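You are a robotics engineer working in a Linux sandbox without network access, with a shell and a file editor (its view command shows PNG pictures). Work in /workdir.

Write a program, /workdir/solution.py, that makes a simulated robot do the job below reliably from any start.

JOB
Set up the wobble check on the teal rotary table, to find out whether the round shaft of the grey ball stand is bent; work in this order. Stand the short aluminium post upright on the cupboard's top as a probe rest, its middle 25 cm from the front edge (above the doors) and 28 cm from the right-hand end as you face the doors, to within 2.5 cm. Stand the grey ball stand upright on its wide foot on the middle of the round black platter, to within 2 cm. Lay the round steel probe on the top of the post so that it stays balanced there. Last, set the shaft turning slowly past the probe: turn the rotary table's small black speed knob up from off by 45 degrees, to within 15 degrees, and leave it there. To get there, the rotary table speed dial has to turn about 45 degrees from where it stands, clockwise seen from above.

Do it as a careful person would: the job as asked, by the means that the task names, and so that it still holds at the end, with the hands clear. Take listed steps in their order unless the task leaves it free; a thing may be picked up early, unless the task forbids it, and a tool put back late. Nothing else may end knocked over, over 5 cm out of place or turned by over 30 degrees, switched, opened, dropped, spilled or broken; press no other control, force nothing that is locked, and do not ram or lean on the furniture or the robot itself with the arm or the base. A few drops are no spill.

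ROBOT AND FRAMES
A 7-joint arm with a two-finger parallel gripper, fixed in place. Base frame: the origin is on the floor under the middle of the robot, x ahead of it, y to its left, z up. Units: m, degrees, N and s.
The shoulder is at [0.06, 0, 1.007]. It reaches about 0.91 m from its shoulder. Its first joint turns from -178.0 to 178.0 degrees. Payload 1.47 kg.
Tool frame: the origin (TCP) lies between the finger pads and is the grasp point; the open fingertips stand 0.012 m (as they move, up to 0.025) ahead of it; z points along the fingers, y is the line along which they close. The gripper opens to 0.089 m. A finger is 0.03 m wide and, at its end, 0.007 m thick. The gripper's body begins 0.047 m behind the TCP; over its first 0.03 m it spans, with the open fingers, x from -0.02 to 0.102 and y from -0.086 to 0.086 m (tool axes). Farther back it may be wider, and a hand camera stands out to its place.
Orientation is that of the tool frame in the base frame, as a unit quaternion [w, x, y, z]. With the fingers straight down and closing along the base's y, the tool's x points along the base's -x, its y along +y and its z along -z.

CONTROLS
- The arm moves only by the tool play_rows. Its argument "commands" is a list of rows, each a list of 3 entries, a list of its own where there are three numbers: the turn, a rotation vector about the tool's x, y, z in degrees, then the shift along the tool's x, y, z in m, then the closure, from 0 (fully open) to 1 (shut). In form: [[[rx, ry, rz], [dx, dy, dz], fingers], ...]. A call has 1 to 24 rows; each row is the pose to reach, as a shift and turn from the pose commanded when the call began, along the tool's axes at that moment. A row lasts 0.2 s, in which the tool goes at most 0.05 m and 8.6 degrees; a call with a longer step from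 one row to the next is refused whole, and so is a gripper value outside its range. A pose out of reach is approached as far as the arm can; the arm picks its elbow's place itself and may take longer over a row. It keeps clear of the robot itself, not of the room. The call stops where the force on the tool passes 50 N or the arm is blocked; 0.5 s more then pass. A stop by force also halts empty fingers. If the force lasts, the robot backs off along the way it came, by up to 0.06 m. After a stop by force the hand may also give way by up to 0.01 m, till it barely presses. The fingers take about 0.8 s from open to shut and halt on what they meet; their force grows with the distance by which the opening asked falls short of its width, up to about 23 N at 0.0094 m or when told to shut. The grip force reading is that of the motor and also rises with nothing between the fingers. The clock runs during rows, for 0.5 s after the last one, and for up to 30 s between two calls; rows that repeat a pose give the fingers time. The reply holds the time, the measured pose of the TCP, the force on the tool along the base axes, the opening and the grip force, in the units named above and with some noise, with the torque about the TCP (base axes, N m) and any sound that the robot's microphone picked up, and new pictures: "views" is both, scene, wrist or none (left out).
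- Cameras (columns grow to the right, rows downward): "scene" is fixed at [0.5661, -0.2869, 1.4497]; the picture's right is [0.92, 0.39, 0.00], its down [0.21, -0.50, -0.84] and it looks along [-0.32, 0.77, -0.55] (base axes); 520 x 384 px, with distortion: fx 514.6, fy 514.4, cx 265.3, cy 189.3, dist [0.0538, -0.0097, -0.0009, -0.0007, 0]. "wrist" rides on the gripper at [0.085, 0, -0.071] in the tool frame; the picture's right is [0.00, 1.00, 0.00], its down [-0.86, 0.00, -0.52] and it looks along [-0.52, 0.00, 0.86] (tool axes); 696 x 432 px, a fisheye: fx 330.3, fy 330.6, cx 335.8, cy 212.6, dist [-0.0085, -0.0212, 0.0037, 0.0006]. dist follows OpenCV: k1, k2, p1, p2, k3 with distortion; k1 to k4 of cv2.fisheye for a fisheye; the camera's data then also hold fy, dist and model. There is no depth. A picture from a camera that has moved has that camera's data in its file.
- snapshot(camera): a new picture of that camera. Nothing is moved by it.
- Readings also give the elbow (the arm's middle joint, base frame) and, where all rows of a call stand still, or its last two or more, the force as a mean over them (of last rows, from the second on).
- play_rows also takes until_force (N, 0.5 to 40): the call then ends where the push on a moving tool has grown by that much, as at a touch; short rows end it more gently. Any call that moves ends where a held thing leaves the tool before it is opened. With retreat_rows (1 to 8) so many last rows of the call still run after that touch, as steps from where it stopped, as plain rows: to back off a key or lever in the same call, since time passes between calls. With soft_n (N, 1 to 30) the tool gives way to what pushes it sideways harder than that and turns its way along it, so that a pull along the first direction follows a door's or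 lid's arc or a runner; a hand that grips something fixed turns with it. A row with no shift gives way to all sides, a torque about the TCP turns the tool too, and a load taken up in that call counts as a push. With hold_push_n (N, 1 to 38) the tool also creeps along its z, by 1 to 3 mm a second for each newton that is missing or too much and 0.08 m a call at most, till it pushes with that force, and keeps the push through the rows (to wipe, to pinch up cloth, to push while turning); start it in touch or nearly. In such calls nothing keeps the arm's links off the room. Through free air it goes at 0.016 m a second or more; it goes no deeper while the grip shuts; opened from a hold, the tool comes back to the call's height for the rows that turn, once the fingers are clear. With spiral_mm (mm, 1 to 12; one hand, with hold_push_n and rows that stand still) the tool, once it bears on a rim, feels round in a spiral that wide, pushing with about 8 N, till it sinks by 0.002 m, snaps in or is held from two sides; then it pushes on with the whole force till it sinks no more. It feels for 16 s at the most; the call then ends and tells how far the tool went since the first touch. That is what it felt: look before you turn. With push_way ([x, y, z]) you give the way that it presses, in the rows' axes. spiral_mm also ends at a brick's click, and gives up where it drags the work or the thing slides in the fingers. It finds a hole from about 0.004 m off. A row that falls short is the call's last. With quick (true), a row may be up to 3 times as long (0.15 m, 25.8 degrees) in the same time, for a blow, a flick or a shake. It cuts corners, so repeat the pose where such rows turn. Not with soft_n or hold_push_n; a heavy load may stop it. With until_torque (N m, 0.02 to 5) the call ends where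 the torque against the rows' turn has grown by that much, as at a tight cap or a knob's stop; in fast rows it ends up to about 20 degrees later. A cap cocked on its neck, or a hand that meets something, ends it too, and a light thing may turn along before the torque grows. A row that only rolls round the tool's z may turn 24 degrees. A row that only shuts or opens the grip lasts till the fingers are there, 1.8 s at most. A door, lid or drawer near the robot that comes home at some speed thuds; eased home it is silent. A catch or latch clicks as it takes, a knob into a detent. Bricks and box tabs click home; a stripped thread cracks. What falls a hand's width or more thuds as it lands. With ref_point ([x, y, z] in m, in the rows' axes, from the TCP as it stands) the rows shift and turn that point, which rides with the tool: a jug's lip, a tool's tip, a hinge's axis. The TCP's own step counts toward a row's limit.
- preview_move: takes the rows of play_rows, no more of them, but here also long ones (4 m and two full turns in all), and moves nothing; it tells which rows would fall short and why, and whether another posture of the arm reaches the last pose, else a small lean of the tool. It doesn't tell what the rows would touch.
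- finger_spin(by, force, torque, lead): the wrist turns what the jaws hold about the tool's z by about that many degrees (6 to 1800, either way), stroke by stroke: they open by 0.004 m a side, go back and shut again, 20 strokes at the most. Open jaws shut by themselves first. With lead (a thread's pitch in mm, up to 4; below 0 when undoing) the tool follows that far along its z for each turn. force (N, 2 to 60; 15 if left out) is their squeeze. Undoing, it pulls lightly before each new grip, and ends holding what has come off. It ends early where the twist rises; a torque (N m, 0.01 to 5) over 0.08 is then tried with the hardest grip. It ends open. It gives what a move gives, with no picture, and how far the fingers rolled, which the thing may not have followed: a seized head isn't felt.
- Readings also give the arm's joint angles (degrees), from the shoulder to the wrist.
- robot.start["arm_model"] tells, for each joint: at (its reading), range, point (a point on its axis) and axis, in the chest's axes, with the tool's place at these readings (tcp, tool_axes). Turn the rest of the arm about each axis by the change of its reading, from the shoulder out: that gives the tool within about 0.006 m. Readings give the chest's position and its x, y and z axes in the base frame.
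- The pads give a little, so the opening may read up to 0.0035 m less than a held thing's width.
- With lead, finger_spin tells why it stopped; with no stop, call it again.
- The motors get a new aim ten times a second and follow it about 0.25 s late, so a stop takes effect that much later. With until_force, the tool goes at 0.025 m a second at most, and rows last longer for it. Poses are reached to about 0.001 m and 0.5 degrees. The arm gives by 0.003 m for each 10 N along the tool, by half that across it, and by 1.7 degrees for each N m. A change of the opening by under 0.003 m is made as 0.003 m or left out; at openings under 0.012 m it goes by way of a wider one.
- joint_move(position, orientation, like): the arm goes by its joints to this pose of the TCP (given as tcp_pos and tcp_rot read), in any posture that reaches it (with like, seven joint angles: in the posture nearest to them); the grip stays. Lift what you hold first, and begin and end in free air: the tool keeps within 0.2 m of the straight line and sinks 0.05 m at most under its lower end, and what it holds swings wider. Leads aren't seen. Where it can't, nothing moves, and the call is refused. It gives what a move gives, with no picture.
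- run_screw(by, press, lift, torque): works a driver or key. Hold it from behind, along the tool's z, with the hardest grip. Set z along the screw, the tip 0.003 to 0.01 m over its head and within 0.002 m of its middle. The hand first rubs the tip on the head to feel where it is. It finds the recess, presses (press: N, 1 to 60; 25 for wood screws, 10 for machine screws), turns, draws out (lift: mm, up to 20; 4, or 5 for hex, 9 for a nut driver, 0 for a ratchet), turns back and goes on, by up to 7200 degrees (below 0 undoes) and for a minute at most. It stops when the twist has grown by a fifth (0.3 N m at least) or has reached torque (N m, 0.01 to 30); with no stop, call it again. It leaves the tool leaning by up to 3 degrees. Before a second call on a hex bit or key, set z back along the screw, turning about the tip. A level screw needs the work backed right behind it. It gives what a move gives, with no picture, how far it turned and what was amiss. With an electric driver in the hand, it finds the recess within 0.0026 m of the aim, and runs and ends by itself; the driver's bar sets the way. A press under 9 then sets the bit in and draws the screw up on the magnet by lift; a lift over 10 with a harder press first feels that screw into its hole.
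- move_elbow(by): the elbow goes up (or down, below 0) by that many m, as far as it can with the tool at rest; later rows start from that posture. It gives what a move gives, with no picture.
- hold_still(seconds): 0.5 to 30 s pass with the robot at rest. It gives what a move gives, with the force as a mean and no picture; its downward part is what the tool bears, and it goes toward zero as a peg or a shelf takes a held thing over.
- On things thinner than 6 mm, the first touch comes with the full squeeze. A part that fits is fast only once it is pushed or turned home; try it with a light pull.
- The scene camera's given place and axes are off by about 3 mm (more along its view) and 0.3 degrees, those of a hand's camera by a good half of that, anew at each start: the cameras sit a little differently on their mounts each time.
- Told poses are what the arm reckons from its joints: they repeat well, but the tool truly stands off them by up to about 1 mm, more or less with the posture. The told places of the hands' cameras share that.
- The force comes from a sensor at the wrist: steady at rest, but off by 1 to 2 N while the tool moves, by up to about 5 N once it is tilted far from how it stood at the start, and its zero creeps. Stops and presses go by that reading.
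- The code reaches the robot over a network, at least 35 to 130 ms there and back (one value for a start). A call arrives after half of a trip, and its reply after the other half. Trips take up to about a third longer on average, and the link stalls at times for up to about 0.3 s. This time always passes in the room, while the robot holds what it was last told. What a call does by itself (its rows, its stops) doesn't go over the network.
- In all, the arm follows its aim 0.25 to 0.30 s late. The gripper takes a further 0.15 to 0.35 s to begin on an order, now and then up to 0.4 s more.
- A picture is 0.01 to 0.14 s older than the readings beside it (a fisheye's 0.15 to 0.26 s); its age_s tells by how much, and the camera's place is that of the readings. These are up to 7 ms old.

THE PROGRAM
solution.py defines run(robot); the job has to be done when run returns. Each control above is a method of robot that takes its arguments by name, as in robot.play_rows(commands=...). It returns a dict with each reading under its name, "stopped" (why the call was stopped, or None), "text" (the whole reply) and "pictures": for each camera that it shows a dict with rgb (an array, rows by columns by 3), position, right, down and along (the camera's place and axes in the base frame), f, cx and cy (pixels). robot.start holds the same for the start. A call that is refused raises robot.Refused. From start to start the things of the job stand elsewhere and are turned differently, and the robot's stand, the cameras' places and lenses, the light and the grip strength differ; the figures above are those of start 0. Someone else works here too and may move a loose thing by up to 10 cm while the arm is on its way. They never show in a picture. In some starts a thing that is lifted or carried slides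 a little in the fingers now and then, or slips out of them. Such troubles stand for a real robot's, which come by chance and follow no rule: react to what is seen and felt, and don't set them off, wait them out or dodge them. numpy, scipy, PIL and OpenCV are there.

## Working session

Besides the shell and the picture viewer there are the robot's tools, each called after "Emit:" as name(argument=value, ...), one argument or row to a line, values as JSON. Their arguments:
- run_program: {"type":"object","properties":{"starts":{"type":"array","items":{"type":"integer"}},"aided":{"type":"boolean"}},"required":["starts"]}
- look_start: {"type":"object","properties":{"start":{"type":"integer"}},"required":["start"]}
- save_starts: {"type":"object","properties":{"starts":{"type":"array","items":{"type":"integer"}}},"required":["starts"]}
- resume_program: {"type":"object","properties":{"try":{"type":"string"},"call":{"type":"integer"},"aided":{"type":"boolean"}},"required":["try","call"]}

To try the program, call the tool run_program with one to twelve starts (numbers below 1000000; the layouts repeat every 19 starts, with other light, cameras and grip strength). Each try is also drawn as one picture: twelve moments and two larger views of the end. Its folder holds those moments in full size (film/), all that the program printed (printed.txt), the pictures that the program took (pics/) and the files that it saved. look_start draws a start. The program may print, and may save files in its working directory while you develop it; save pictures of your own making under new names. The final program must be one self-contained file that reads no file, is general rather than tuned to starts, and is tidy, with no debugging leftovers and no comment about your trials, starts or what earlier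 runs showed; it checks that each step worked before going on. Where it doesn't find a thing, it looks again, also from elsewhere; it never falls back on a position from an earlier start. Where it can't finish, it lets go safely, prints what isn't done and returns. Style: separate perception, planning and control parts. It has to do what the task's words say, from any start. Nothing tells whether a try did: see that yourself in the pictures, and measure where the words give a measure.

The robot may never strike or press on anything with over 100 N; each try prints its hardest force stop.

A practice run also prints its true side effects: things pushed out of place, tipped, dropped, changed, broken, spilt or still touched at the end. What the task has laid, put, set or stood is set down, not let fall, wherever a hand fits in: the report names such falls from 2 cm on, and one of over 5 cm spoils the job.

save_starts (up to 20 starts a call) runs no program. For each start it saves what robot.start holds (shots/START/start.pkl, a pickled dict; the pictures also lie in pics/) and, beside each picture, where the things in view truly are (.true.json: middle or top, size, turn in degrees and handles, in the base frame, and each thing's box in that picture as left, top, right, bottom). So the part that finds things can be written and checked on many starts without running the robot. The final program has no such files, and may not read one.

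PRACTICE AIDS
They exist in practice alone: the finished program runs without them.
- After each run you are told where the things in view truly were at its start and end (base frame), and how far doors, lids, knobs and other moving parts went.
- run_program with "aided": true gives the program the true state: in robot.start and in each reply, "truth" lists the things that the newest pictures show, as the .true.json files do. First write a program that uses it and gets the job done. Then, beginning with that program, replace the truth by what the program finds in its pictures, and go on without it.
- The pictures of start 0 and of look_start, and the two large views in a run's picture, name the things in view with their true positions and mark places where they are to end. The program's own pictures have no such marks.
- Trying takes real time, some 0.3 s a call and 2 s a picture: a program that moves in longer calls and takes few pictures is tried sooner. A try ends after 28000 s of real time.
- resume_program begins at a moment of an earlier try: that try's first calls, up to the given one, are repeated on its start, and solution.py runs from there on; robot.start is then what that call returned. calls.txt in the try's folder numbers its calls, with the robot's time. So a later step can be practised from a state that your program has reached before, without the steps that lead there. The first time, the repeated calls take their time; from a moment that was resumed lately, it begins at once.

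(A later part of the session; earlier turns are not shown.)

View /workdir/dev/m_scene_0.png

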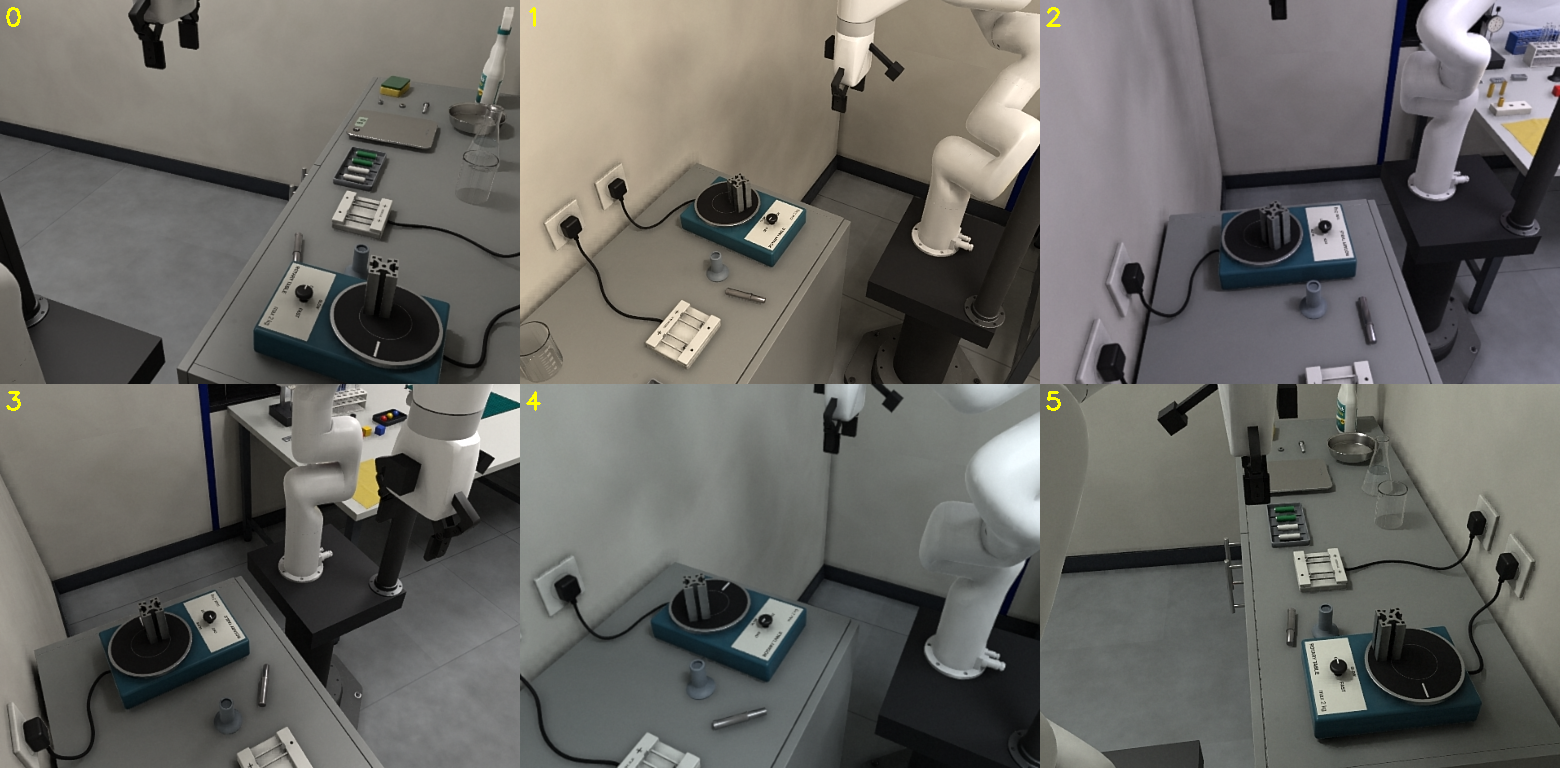

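View /workdir/dev/m_scene_2.png

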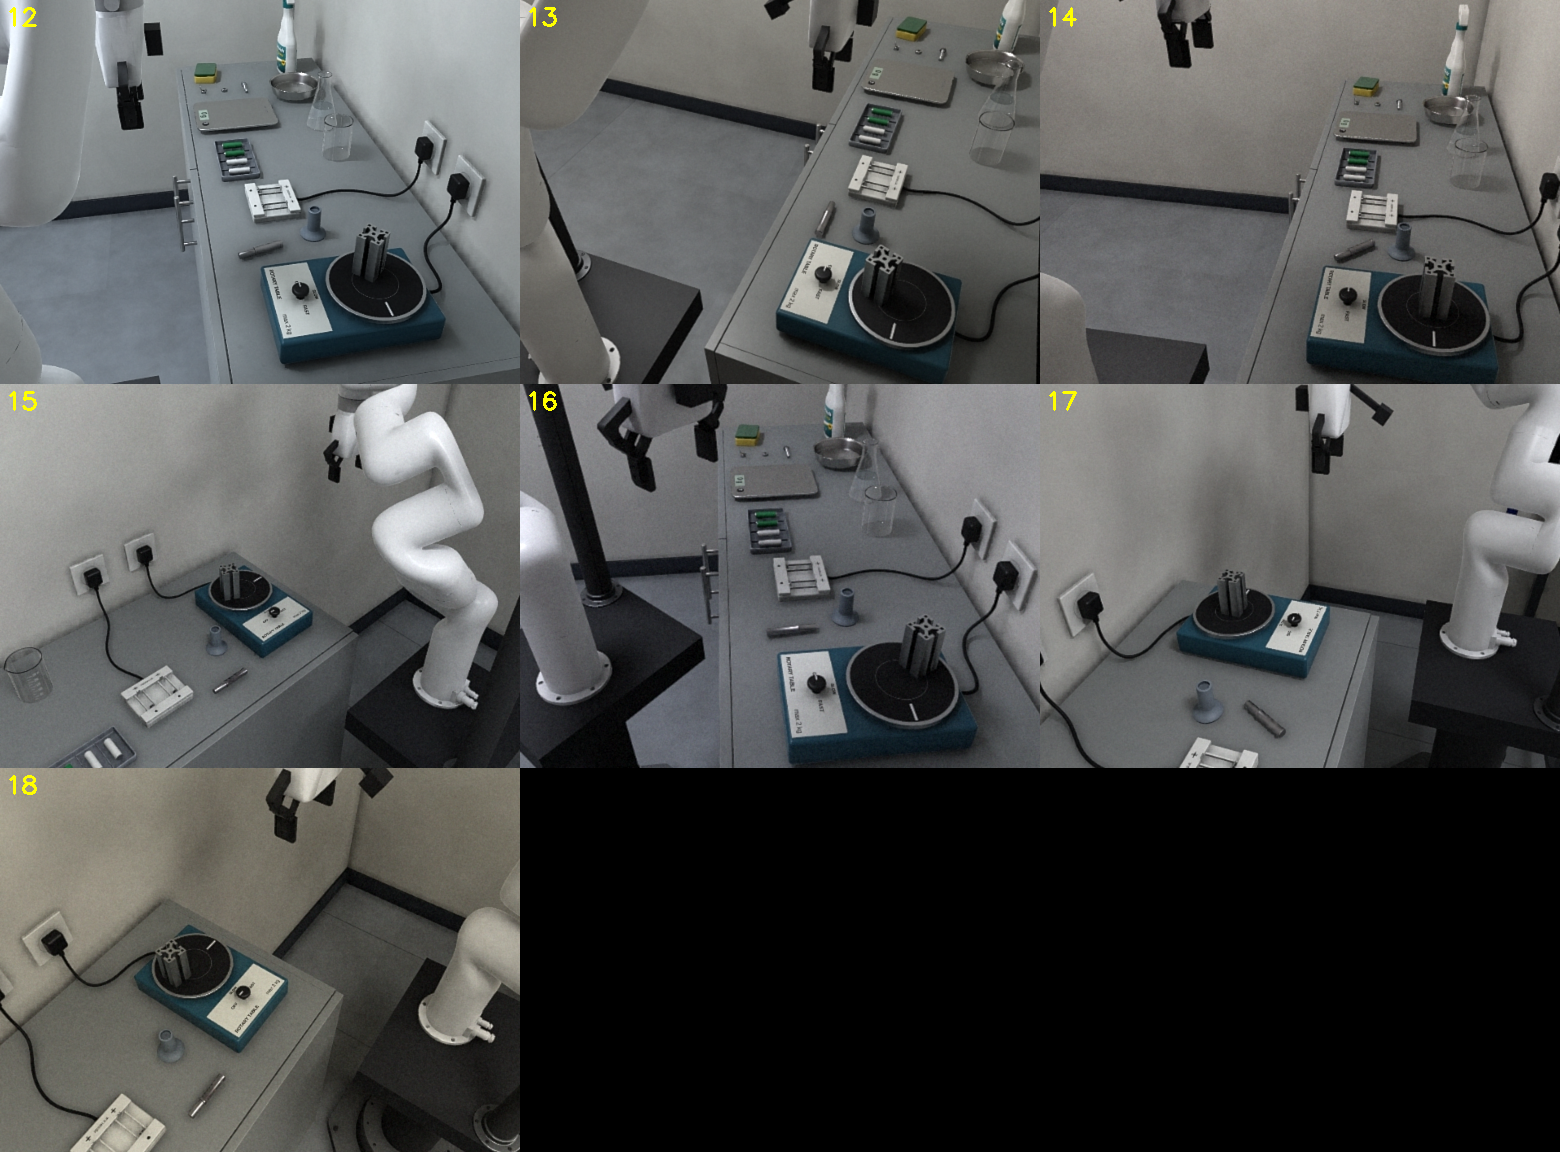

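View /workdir/dev/m_wrist_2.png

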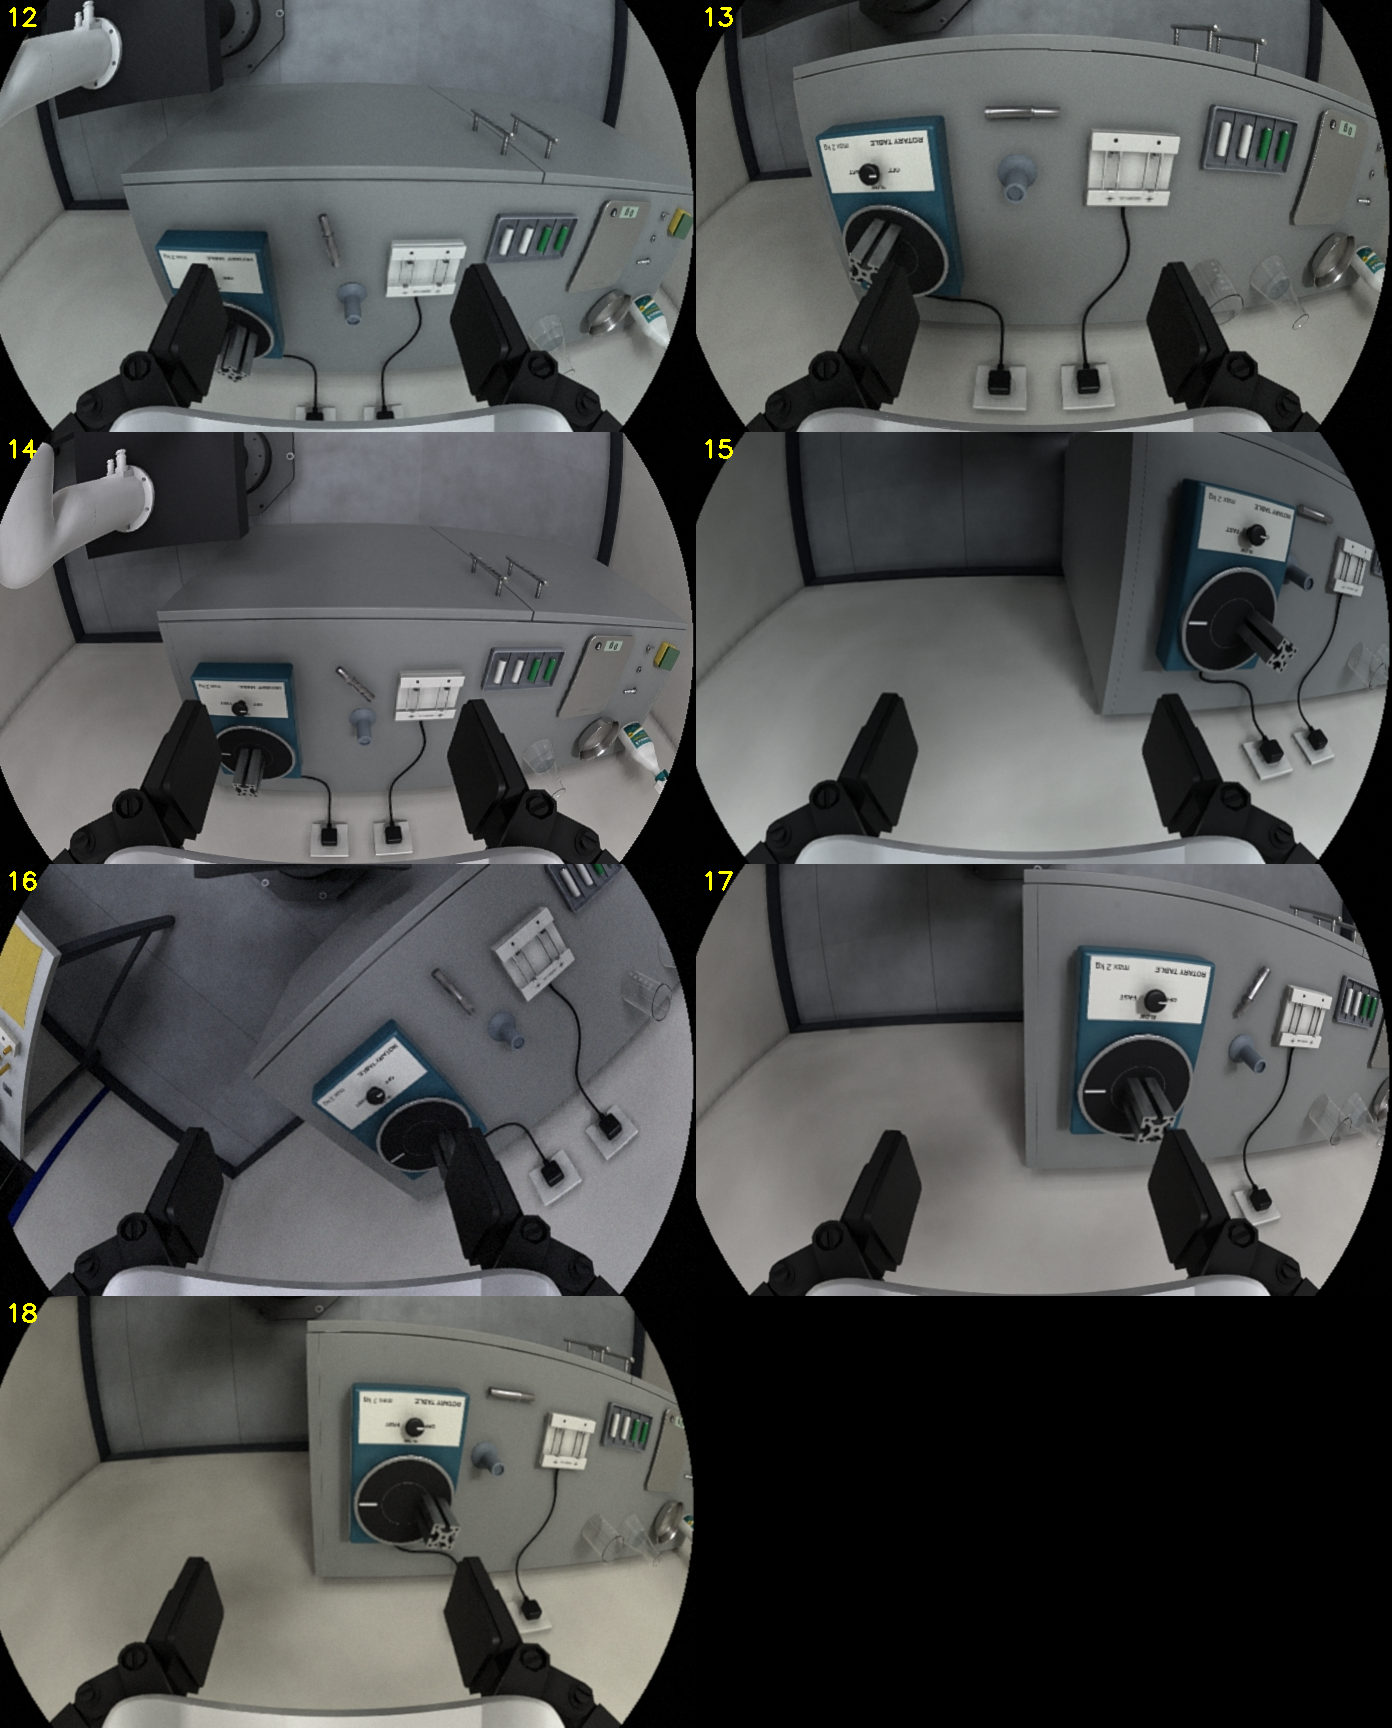

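```bash
cd /workdir && cat > dev/base.py <<'E'
import numpy as np, pickle, cv2
from scipy.spatial.transform import Rotation as Rot

def rot_of(q): return Rot.from_quat([q[1],q[2],q[3],q[0]]).as_matrix()
def quat_of(R):
    q=Rot.from_matrix(R).as_quat(); return [float(q[3]),float(q[0]),float(q[1]),float(q[2])]
def wrap(a): return (a+180)%360-180
def down(phi,tilt=0):
    c,s=np.cos(np.radians(phi)),np.sin(np.radians(phi))
    x=np.array([c,s,0]); z=np.array([0,0,-1.]); R=np.c_[x,np.cross(z,x),z]
    return R@Rot.from_euler('y',tilt,degrees=True).as_matrix()
class Arm:
    def __init__(s,robot):
        s.r=robot; s.last=robot.start; s.c=0.0; s.log=[]; s.truth={}
        s.note(robot.start)
    def note(s,rep):
        s.last=rep
        for t in rep.get('truth') or []: s.truth[t['name']]=t
        return rep
    @property
    def p(s): return np.array(s.last['tcp_pos'])
    @property
    def R(s): return rot_of(s.last['tcp_rot'])
    def show(s,tag):
        l=s.last
        print(tag,'t',l['clock'],'p',l['tcp_pos'],'F',l['ft_force'],'M',l['moment'],'w',l['width'],'g',l['gripper_force'],'q',l['joint angles'],'stop',l['stopped'])
    def go(s,p,R=None,step=0.04,turn=8.0,**kw):
        p=np.array(p,float); R=s.R if R is None else R
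        while True:
            d=s.R.T@(p-s.p); rv=Rot.from_matrix(s.R.T@R).as_rotvec(degrees=True)
            n=int(max(1,np.ceil(np.linalg.norm(d)/step),np.ceil(np.linalg.norm(rv)/turn)))
            m=min(n,24)
            rows=[[(rv*k/n).tolist(),(d*k/n).tolist(),s.c] for k in range(1,m+1)]
            rep=s.note(s.r.play_rows(commands=rows,**kw))
            if m==n or rep['stopped']: return rep
    def grip(s,c):
        s.c=c
        return s.note(s.r.play_rows(commands=[[[0,0,0],[0,0,0],c]]))
    def jump(s,p,phi,tilt=0):
        th=np.degrees(np.arctan2(p[1],p[0]-0.06))
        return s.note(s.r.joint_move(position=list(map(float,p)),orientation=quat_of(down(phi,tilt)),like=[th,0,0,85,0,90,wrap(th-phi)]))
    def snap(s,tag,cam='wrist'):
        rep=s.r.snapshot(camera=cam)
        for t in rep.get('truth') or []: s.truth[t['name']]=t
        s.log.append(dict(tag=tag,pic=rep['pictures'][cam],truth=dict(s.truth),p=s.p,R=s.R,w=s.last['width']))
        pickle.dump(s.log,open('log.pkl','wb'))
        return rep
E
cat dev/base.py > solution.py && cat >> solution.py <<'E'

def run(robot):
    a=Arm(robot); T=a.truth
    print(type(robot.start['truth']))
    yaw=T['platter top']['yaw']  # heading of the front
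    f=np.array([np.cos(np.radians(yaw)),np.sin(np.radians(yaw)),0]); l=np.cross([0,0,1],-f)
    plat=np.array(T['platter top']['top']); z0=0.82
    def at(back,left,z): 
        q=plat-f*back+l*left; q[2]=z; return q
    def view(cam,phi,tilt):
        R=down(phi,tilt); return cam-R@np.array([0.085,0,-0.071])
    a.jump(view(at(-0.14,0.03,1.25),yaw-20,20),yaw-20,20); a.show('ov'); print(a.last['text']); r=a.snap('ov0'); print(r.keys(), r['text'])
    a.go(view(at(-0.07,0.12,1.22),yaw-90,20),down(yaw-90,20)); a.show('ov'); a.snap('ov1')
    for n,h in (('short aluminium post',0.964),('grey ball stand',0.87),('steel probe',0.83),('rotary table speed dial',0.89)):
        c=np.array(T[n]['centre']); 
        a.go([*a.p[:2],1.08])
        a.go(view(np.array([c[0],c[1],1.15]),yaw-90,31),down(yaw-90,31))
        a.go(view(np.array([c[0],c[1],max(h+0.14,1.03)]),yaw-90,31),down(yaw-90,31)); a.show(n); a.snap(n+' top')
        a.go([c[0],c[1],max(h+0.05,0.93)+0.04],down(yaw-90)); a.show(n); a.snap(n+' hover')
    a.go([*a.p[:2],1.1])
    for c in (0.2,0.4,0.6,0.8,1.0,0.5,0.0):
        a.grip(c); a.show(f'grip{c}')
        if c in (0.6,1.0): a.snap(f'grip{c}')
    print(a.last['text'])
E
```

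```text
(no output)
```

Emit:
run_program(
  starts=[0],
  aided=true,
)

```text
start 0: the program ran to its end; ended at 38 s after 38 calls; force stops 0; side effects: none; picture: runs/002_start0/film.png
truly, at the start (base frame, m): short aluminium post middle [0.509, 0.29, 0.924], turned 97.0 degrees; side cupboard top top [0.506, 0.77, 0.82], turned -90.0 degrees; grey ball stand middle [0.455, 0.419, 0.851], turned 151.0 degrees; platter top top [0.525, 0.27, 0.884], turned 180.0 degrees; steel probe middle [0.333, 0.434, 0.828], turned 106.0 degrees; short post top top [0.509, 0.29, 0.964], turned 85.0 degrees; rotary table speed dial middle [0.4, 0.27, 0.887], turned to 0.0 degrees (shut 0.0, open 180.0)
truly, at the end (base frame, m): short aluminium post middle [0.509, 0.29, 0.924], turned 97.0 degrees; side cupboard top top [0.506, 0.77, 0.82], turned -90.0 degrees; grey ball stand middle [0.455, 0.419, 0.851], turned 151.0 degrees; platter top top [0.525, 0.27, 0.884], turned 180.0 degrees; steel probe middle [0.333, 0.434, 0.828], turned 106.0 degrees; short post top top [0.509, 0.29, 0.964], turned 85.0 degrees; rotary table speed dial middle [0.4, 0.27, 0.887], turned to 0.0 degrees (shut 0.0, open 180.0); rotary table platter middle [0.525, 0.27, 0.88], turned to -0.0 degrees (shut 0.0, open 360.0); rotary table middle [0.48, 0.27, 0.847], turned 180.0 degrees; right charger spring contact middle [0.396, 0.562, 0.844], slid to -0.0 (shut 0.0, open 0.003); rotary table plug middle [0.738, 0.41, 0.95], turned -90.0 degrees; rotary table cord middle [0.681, 0.354, 0.845]; battery charger middle [0.42, 0.59, 0.833], turned 180.0 degrees
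truly, parts that move: rotary table speed dial turns from 0 (shut) to 180 (open) degrees: 0 at the start, 0 to 0 on the way, 0 at the end; rotary table platter turns from 0 (shut) to 360 (open) degrees: -0 at the start, -0 to -0 on the way, -0 at the end; right charger spring contact slides from 0 (shut) to 3 (open) mm: -0 at the start, -0 to -0 on the way, -0 at the end; left charger spring contact slides from 0 (shut) to 3 (open) mm: -0 at the start, -0 to -0 on the way, -0 at the end
q [26.5, 11.0, 7.5, 89.1, -1.9, 79.9, -55.6] stop None
grey ball stand t 13.3 p [0.4551, 0.3828, 0.9253] F [0.2, 0.2, 0.6] M [-0.07, 0.02, 0.01] w 0.0889 g 0.0 q [25.7, 7.8, 12.5, 122.1, 39.0, 37.1, -80.9] stop None
grey ball stand t 14.9 p [0.4546, 0.418, 0.9695] F [-0.2, -0.1, 0.0] M [0.01, -0.01, 0.01] w 0.0889 g 0.1 q [38.8, 20.3, 9.3, 90.5, -3.4, 69.3, -41.1] stop None
steel probe t 19.2 p [0.3332, 0.3976, 0.9257] F [0.2, 0.2, 0.5] M [-0.06, 0.01, 0.01] w 0.0889 g 0.0 q [40.4, -6.5, 10.8, 139.3, 44.4, 29.4, -74.6] stop None
steel probe t 20.7 p [0.333, 0.4336, 0.9703] F [0.0, 0.0, 0.0] M [0.01, 0.01, -0.01] w 0.0889 g 0.1 q [41.2, 8.3, 17.8, 106.8, -3.2, 65.3, -30.0] stop None
rotary table speed dial t 25.1 p [0.4009, 0.2323, 0.9263] F [0.3, 0.1, 0.6] M [-0.05, 0.03, 0.03] w 0.0889 g 0.1 q [35.6, -15.2, -12.0, 145.3, 38.0, 42.8, -92.9] stop None
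rotary table speed dial t 26.6 p [0.4006, 0.2709, 0.9796] F [-0.2, -0.1, 0.3] M [0.01, -0.02, -0.01] w 0.0889 g 0.0 q [33.4, -7.0, 4.9, 122.5, 0.7, 64.5, -51.9] stop None
grip0.2 t 29.5 p [0.4, 0.2708, 1.1] F [0.1, -0.2, 0.2] M [0.03, 0.02, 0.0] w 0.0707 g 0.0 q [32.9, -8.3, 5.0, 104.1, 0.8, 84.1, -52.1] stop None
grip0.4 t 30.9 p [0.4, 0.2708, 1.1] F [0.0, -0.2, 0.0] M [0.03, 0.0, -0.01] w 0.0528 g 0.0 q [32.9, -8.3, 5.0, 104.1, 0.8, 84.1, -52.1] stop None
grip0.6 t 32.5 p [0.4, 0.2708, 1.1] F [0.0, -0.2, 0.0] M [0.01, 0.01, 0.0] w 0.0361 g 0.1 q [33.0, -8.3, 5.0, 104.1, 0.8, 84.1, -52.1] stop None
grip0.8 t 33.8 p [0.3999, 0.2708, 1.1] F [-0.1, -0.1, 0.1] M [0.0, -0.01, 0.0] w 0.0179 g 0.0 q [33.0, -8.3, 5.0, 104.1, 0.8, 84.1, -52.1] stop None
grip1.0 t 35.2 p [0.4, 0.2708, 1.1] F [0.0, 0.0, 0.2] M [-0.01, 0.0, 0.0] w 0.0 g 19.1 q [32.9, -8.3, 5.0, 104.1, 0.8, 84.1, -52.1] stop None
grip0.5 t 36.9 p [0.4, 0.2708, 1.1] F [-0.1, -0.1, 0.1] M [0.01, -0.01, 0.0] w 0.0448 g 0.0 q [32.9, -8.3, 5.0, 104.1, 0.8, 84.1, -52.1] stop None
grip0.0 t 38.3 p [0.4, 0.2708, 1.1] F [0.1, -0.2, 0.2] M [0.02, 0.03, 0.0] w 0.0889 g 0.0 q [32.9, -8.3, 5.0, 104.1, 0.8, 84.1, -52.1] stop None
clock: 38.3
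tcp_pos: [0.4, 0.2708, 1.1]
tcp_rot: [-0.001, 0.708, 0.706, 0.001]
ft_force: [0.1, -0.2, 0.2]
mean force: [-0.02, -0.16, 0.12]
moment: [0.02, 0.03, 0.0]
width: 0.0889
gripper_force: 0.0
joint angles: [32.9, -8.3, 5.0, 104.1, 0.8, 84.1, -52.1]
elbow: [0.0661, 0.0089, 1.304]
joints allow a turn about the tool's z of: [230.0, -120.0]
chest position: [-0.0, 0.0001, 1.007]
chest axes: [[1.0, 0.0, 0.0], [0.0, 1.0, 0.0], [0.0, 0.0, 1.0]]
```

```bash
cd /workdir && ls runs/ runs/002_start0 runs/002_start0/pics && head -c 2500 runs/002_start0/printed.txt && python3 -c "
import pickle,cv2,numpy as np
L=pickle.load(open('runs/002_start0/log.pkl','rb'))
ims=[l['pic']['rgb'][:,:,::-1] for l in L]
print([l['tag'] for l in L])
cv2.imwrite('dev/a.png',np.vstack([np.hstack(ims[i:i+2]) for i in range(0,6,2)]))
cv2.imwrite('dev/b.png',np.vstack([np.hstack(ims[i:i+2]) for i in range(6,12,2)]))
"
```

```text
runs/:
002_start0

runs/002_start0:
calls.txt
film
film.png
log.pkl
pics
printed.txt
solution.py

runs/002_start0/pics:
000_scene.json
000_scene.png
000_wrist.json
000_wrist.png
002_wrist.json
002_wrist.png
004_wrist.json
004_wrist.png
009_wrist.json
009_wrist.png
011_wrist.json
011_wrist.png
016_wrist.json
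016_wrist.png
018_wrist.json
018_wrist.png
023_wrist.json
023_wrist.png
025_wrist.json
025_wrist.png
030_wrist.json
030_wrist.png
032_wrist.json
032_wrist.png
038_wrist.json
038_wrist.png
042_wrist.json
042_wrist.png
<class 'list'>
ov t 2.1 p [0.4372, 0.2806, 1.1543] F [-0.1, 0.3, 0.2] M [-0.05, -0.03, 0.01] w 0.0889 g 0.1 q [20.7, 13.3, 9.2, 69.4, 14.0, 110.0, -126.7] stop None
clock: 2.1
tcp_pos: [0.4372, 0.2806, 1.1543]
tcp_rot: [-0.171, 0.171, 0.97, 0.031]
ft_force: [-0.1, 0.3, 0.2]
moment: [-0.05, -0.03, 0.01]
width: 0.0889
gripper_force: 0.1
joint angles: [20.7, 13.3, 9.2, 69.4, 14.0, 110.0, -126.7]
elbow: [0.167, 0.0491, 1.2799]
chest position: [-0.0, 0.0001, 1.007]
chest axes: [[1.0, -0.0001, 0.0], [0.0001, 1.0, 0.0], [0.0, 0.0, 1.0]]
dict_keys(['stopped', 'text', 'taken', 'truth', 'pictures']) taken
ov t 4.5 p [0.4544, 0.3348, 1.1247] F [-0.1, 0.1, 0.2] M [-0.03, -0.01, 0.0] w 0.0889 g 0.0 q [23.9, -1.8, 9.2, 97.6, 17.5, 73.6, -60.3] stop None
short aluminium post t 7.8 p [0.5094, 0.253, 0.9996] F [0.5, -0.1, 0.7] M [-0.04, 0.04, 0.03] w 0.0889 g 0.1 q [17.1, 0.4, 1.4, 117.0, 35.8, 57.5, -89.9] stop None
short aluminium post t 9.4 p [0.5083, 0.2905, 1.0542] F [0.0, 0.0, 0.3] M [0.01, -0.01, 0.0] w 0.0889 g 0.2 q [26.5, 11.0, 7.5, 89.1, -1.9, 79.9, -55.6] stop None
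grey ball stand t 13.3 p [0.4551, 0.3828, 0.9253] F [0.2, 0.2, 0.6] M [-0.07, 0.02, 0.01] w 0.0889 g 0.0 q [25.7, 7.8, 12.5, 122.1, 39.0, 37.1, -80.9] stop None
grey ball stand t 14.9 p [0.4546, 0.418, 0.9695] F [-0.2, -0.1, 0.0] M [0.01, -0.01, 0.01] w 0.0889 g 0.1 q [38.8, 20.3, 9.3, 90.5, -3.4, 69.3, -41.1] stop None
steel probe t 19.2 p [0.3332, 0.3976, 0.9257] F [0.2, 0.2, 0.5] M [-0.06, 0.01, 0.01] w 0.0889 g 0.0 q [40.4, -6.5, 10.8, 139.3, 44.4, 29.4, -74.6] stop None
steel probe t 20.7 p [0.333, 0.4336, 0.9703] F [0.0, 0.0, 0.0] M [0.01, 0.01, -0.01] w 0.0889 g 0.1 q [41.2, 8.3, 17.8, 106.8, -3.2, 65.3, -30.0] stop None
rotary table speed dial t 25.1 p [0.4009, 0.2323, 0.9263] F [0.3, 0.1, 0.6] M [-0.05, 0.03, 0.03] w 0.0889 g 0.1 q [35.6, -15.2, -12.0, 145.3, 38.0, 42.8, -92.9] stop None
rotary table speed dial t 26.6 p [0.4006, 0.2709, 0.9796] F [-0.2, -0.1, 0.3] M [0.01, -0.02, -0.01] w 0.0889 g 0.0 q [33.4, -7.0, 4.9, 122.5, 0.7, 64.5, -51.9] stop None
grip0.2 t 29.5 p [0.4, 0.2708, 1.1] F [0.1, -0.2, 0.2] M [0.03, 0.02, 0.0] w 0.0707 g 0.0 q [32.9, -8.3, 5.0, 104.1, 0.8, 84.1, -52.1] stop None
grip0.4 t 30.9 p [0.4, 0.2708, 1.1] F [0.0, -0.2, 0.0] M [0.03, 0.0, -0.01] w 0.0528 g 0.0 q [32.9, -8.3, 5.0, 104.1, 0.8, 84.1, -52.1] stop None
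grip0.6 t 32.5 p [0.4, 0.2708, 1.1] F [0.0, -0.2, 0.0] M [0.01, 0.01, 0.0] w 0.0361 g 0.1 q [33.0, -8.3, 5.0, 104.1, 0.8, 84.1, -52.1] stop None
grip0.8 ['ov0', 'ov1', 'short aluminium post top', 'short aluminium post hover', 'grey ball stand top', 'grey ball stand hover', 'steel probe top', 'steel probe hover', 'rotary table speed dial top', 'rotary table speed dial hover', 'grip0.6', 'grip1.0']
```

View /workdir/dev/a.png

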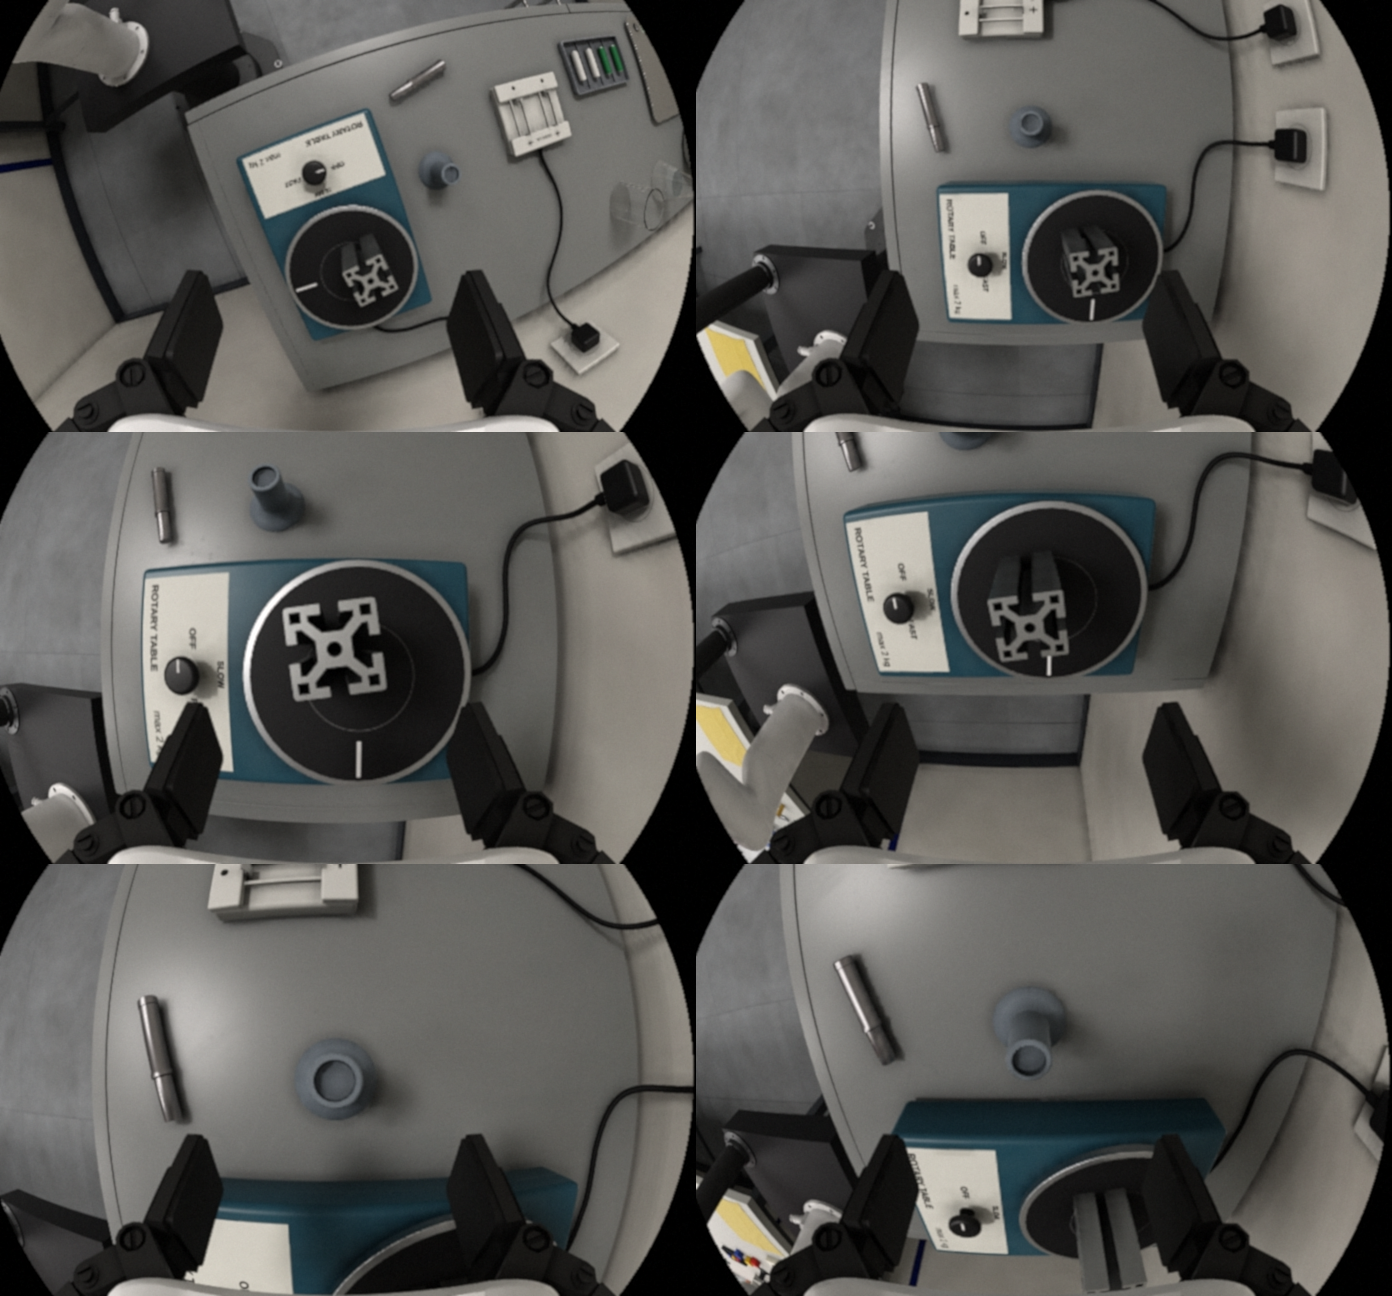

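View /workdir/dev/b.png

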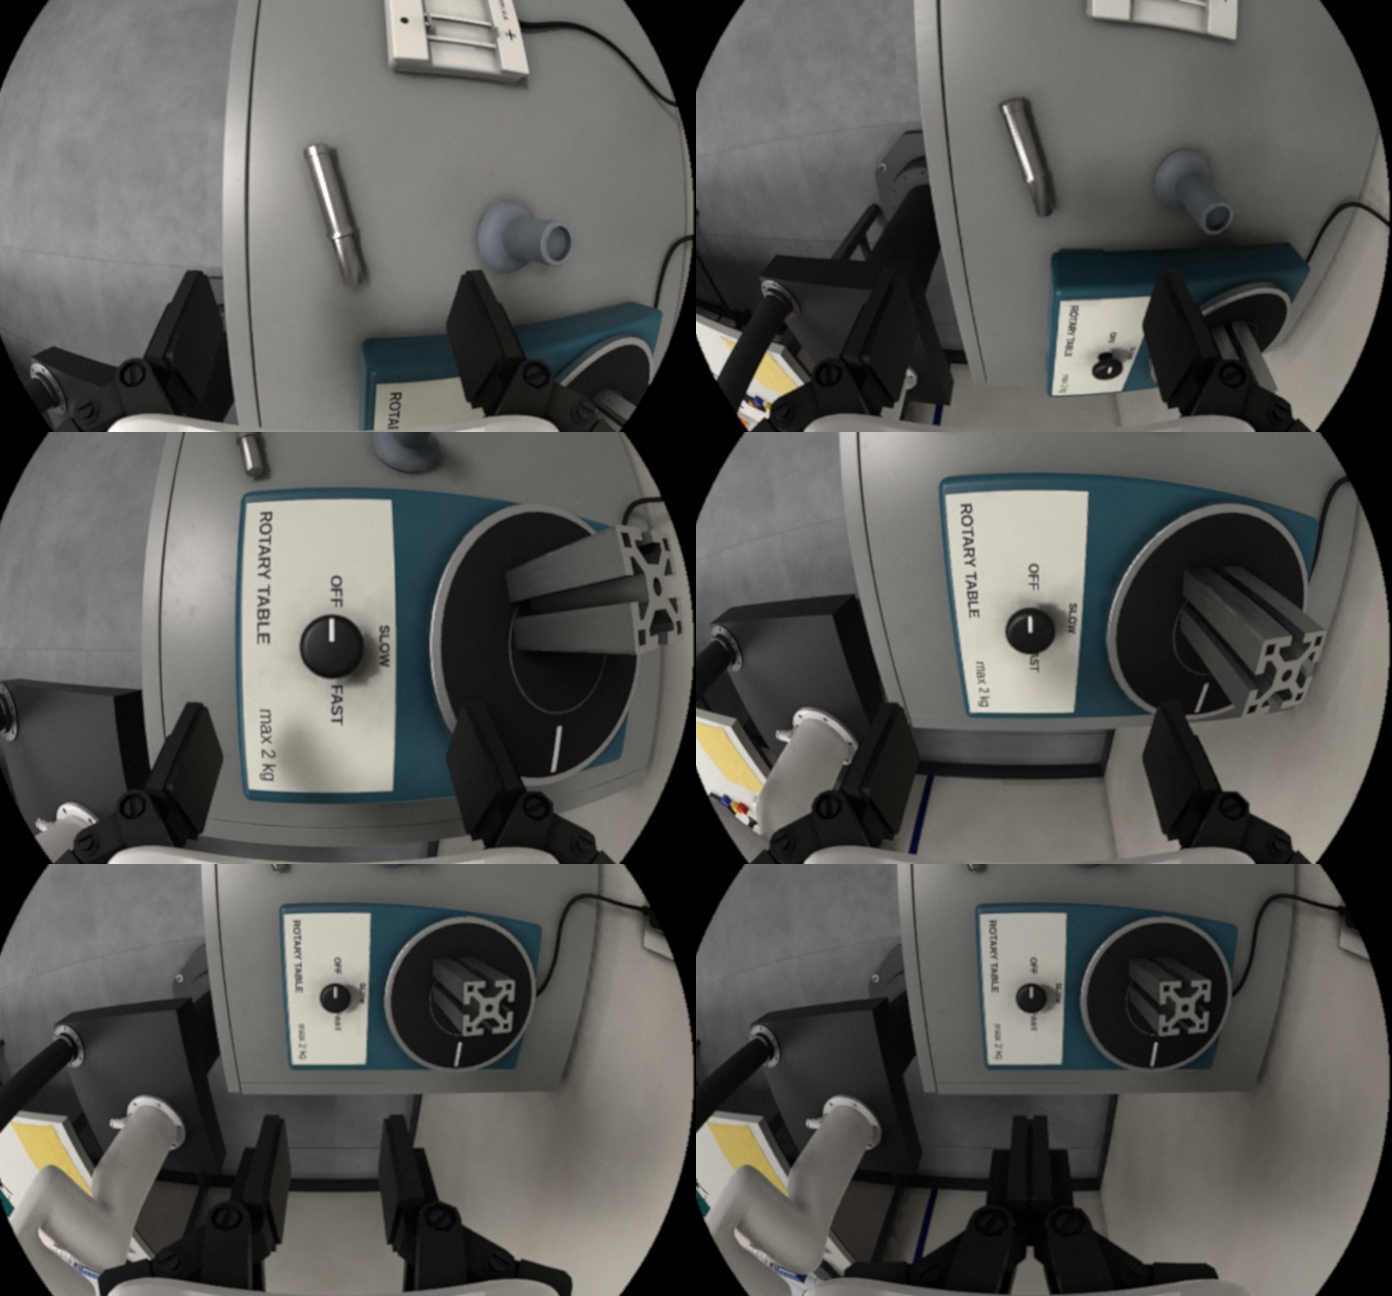

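```bash
cd /workdir && cat > dev/cam.py <<'E'
import numpy as np, cv2, pickle
class Cam:
    def __init__(s,p):
        s.rgb=np.asarray(p['rgb']); s.o=np.array(p['position'],float)
        s.A=np.array([p['right'],p['down'],p['along']],float)
        s.f=np.array([p['f'],p.get('fy',p['f'])]); s.c=np.array([p['cx'],p['cy']]); s.k=np.array(p['dist'],float); s.fish=p['model']=='fisheye'
    def proj(s,P):
        q=(np.asarray(P,float)-s.o)@s.A.T
        if s.fish:
            r=np.hypot(q[...,0],q[...,1])+1e-12; t=np.arctan2(r,q[...,2]); t2=t*t
            d=t*(1+t2*(s.k[0]+t2*(s.k[1]+t2*(s.k[2]+t2*s.k[3]))))
            return q[...,:2]*(d/r)[...,None]*s.f+s.c
        x=q[...,0]/q[...,2]; y=q[...,1]/q[...,2]; r2=x*x+y*y; k=s.k
        g=1+r2*(k[0]+r2*(k[1]+r2*k[4]))
        return np.stack([x*g+2*k[2]*x*y+k[3]*(r2+2*x*x),y*g+k[2]*(r2+2*y*y)+2*k[3]*x*y],-1)*s.f+s.c
    def sample(s,P):
        uv=s.proj(P).astype(np.float32)
        return cv2.remap(s.rgb,uv[...,0],uv[...,1],cv2.INTER_CUBIC)
def plane(c,u,v,hu,hv,res):
    a=np.arange(-hu,hu+res/2,res); b=np.arange(-hv,hv+res/2,res)
    return np.array(c)+a[None,:,None]*np.array(u)+b[:,None,None]*np.array(v)
def grid(im,res,step=0.01):
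    im=im.copy(); h,w=im.shape[:2]; n=step/res
    for k in range(-60,61):
        x=int(round((w-1)/2+k*n)); y=int(round((h-1)/2+k*n))
        col=(255,0,0) if k==0 else (255,255,0)
        if 0<=x<w: im[::4,x]=col
        if 0<=y<h: im[y,::4]=col
    return im
E
cat > dev/meas.py <<'E'
from cam import *
L=pickle.load(open('runs/002_start0/log.pkl','rb')); C=[Cam(l['pic']) for l in L]
def hd(a): return np.array([np.cos(np.radians(a)),np.sin(np.radians(a)),0])
r=0.0002
ims=[C[2].sample(plane([0.509,0.29,0.964],hd(97),hd(7),0.05,0.05,r)),
C[4].sample(plane([0.455,0.419,0.882],hd(0),hd(-90),0.05,0.05,r)),
C[6].sample(plane([0.333,0.434,0.828],hd(106),hd(16),0.05,0.05,r)),
C[6].sample(plane([0.455,0.419,0.851],hd(83),[0,0,-1],0.05,0.05,r)),
C[8].sample(plane([0.4,0.27,0.897],hd(0),hd(-90),0.05,0.05,r)),
C[4].sample(plane([0.333,0.434,0.828],hd(106),hd(16),0.05,0.05,r)),
]
ims=[grid(i,r) for i in ims]
cv2.imwrite('dev/a.png',np.vstack([np.hstack(ims[:3]),np.hstack(ims[3:])])[:,:,::-1])
r=0.0004
ims=[grid(C[1].sample(plane([0.48,0.27,0.875],hd(0),hd(-90),0.15,0.1,r)),r),grid(C[0].sample(plane([0.525,0.27,0.884],hd(0),hd(-90),0.15,0.1,r)),r),
grid(C[0].sample(plane([0.38,0.17,0.82],hd(0),hd(-90),0.15,0.1,r)),r),grid(C[1].sample(plane([0.38,0.17,0.82],hd(0),hd(-90),0.15,0.1,r)),r)]
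cv2.imwrite('dev/b.png',np.vstack([np.hstack(ims[:2]),np.hstack(ims[2:])])[:,:,::-1])
E
PYTHONPATH=dev python3 dev/meas.py
```

```text
Traceback (most recent call last):
  File "/workdir/dev/meas.py", line 1, in <module>
    from cam import *
  File "/workdir/dev/cam.py", line 1, in <module>
    import numpy as np, cv2, pickle
ModuleNotFoundError: No module named 'cv2'
```

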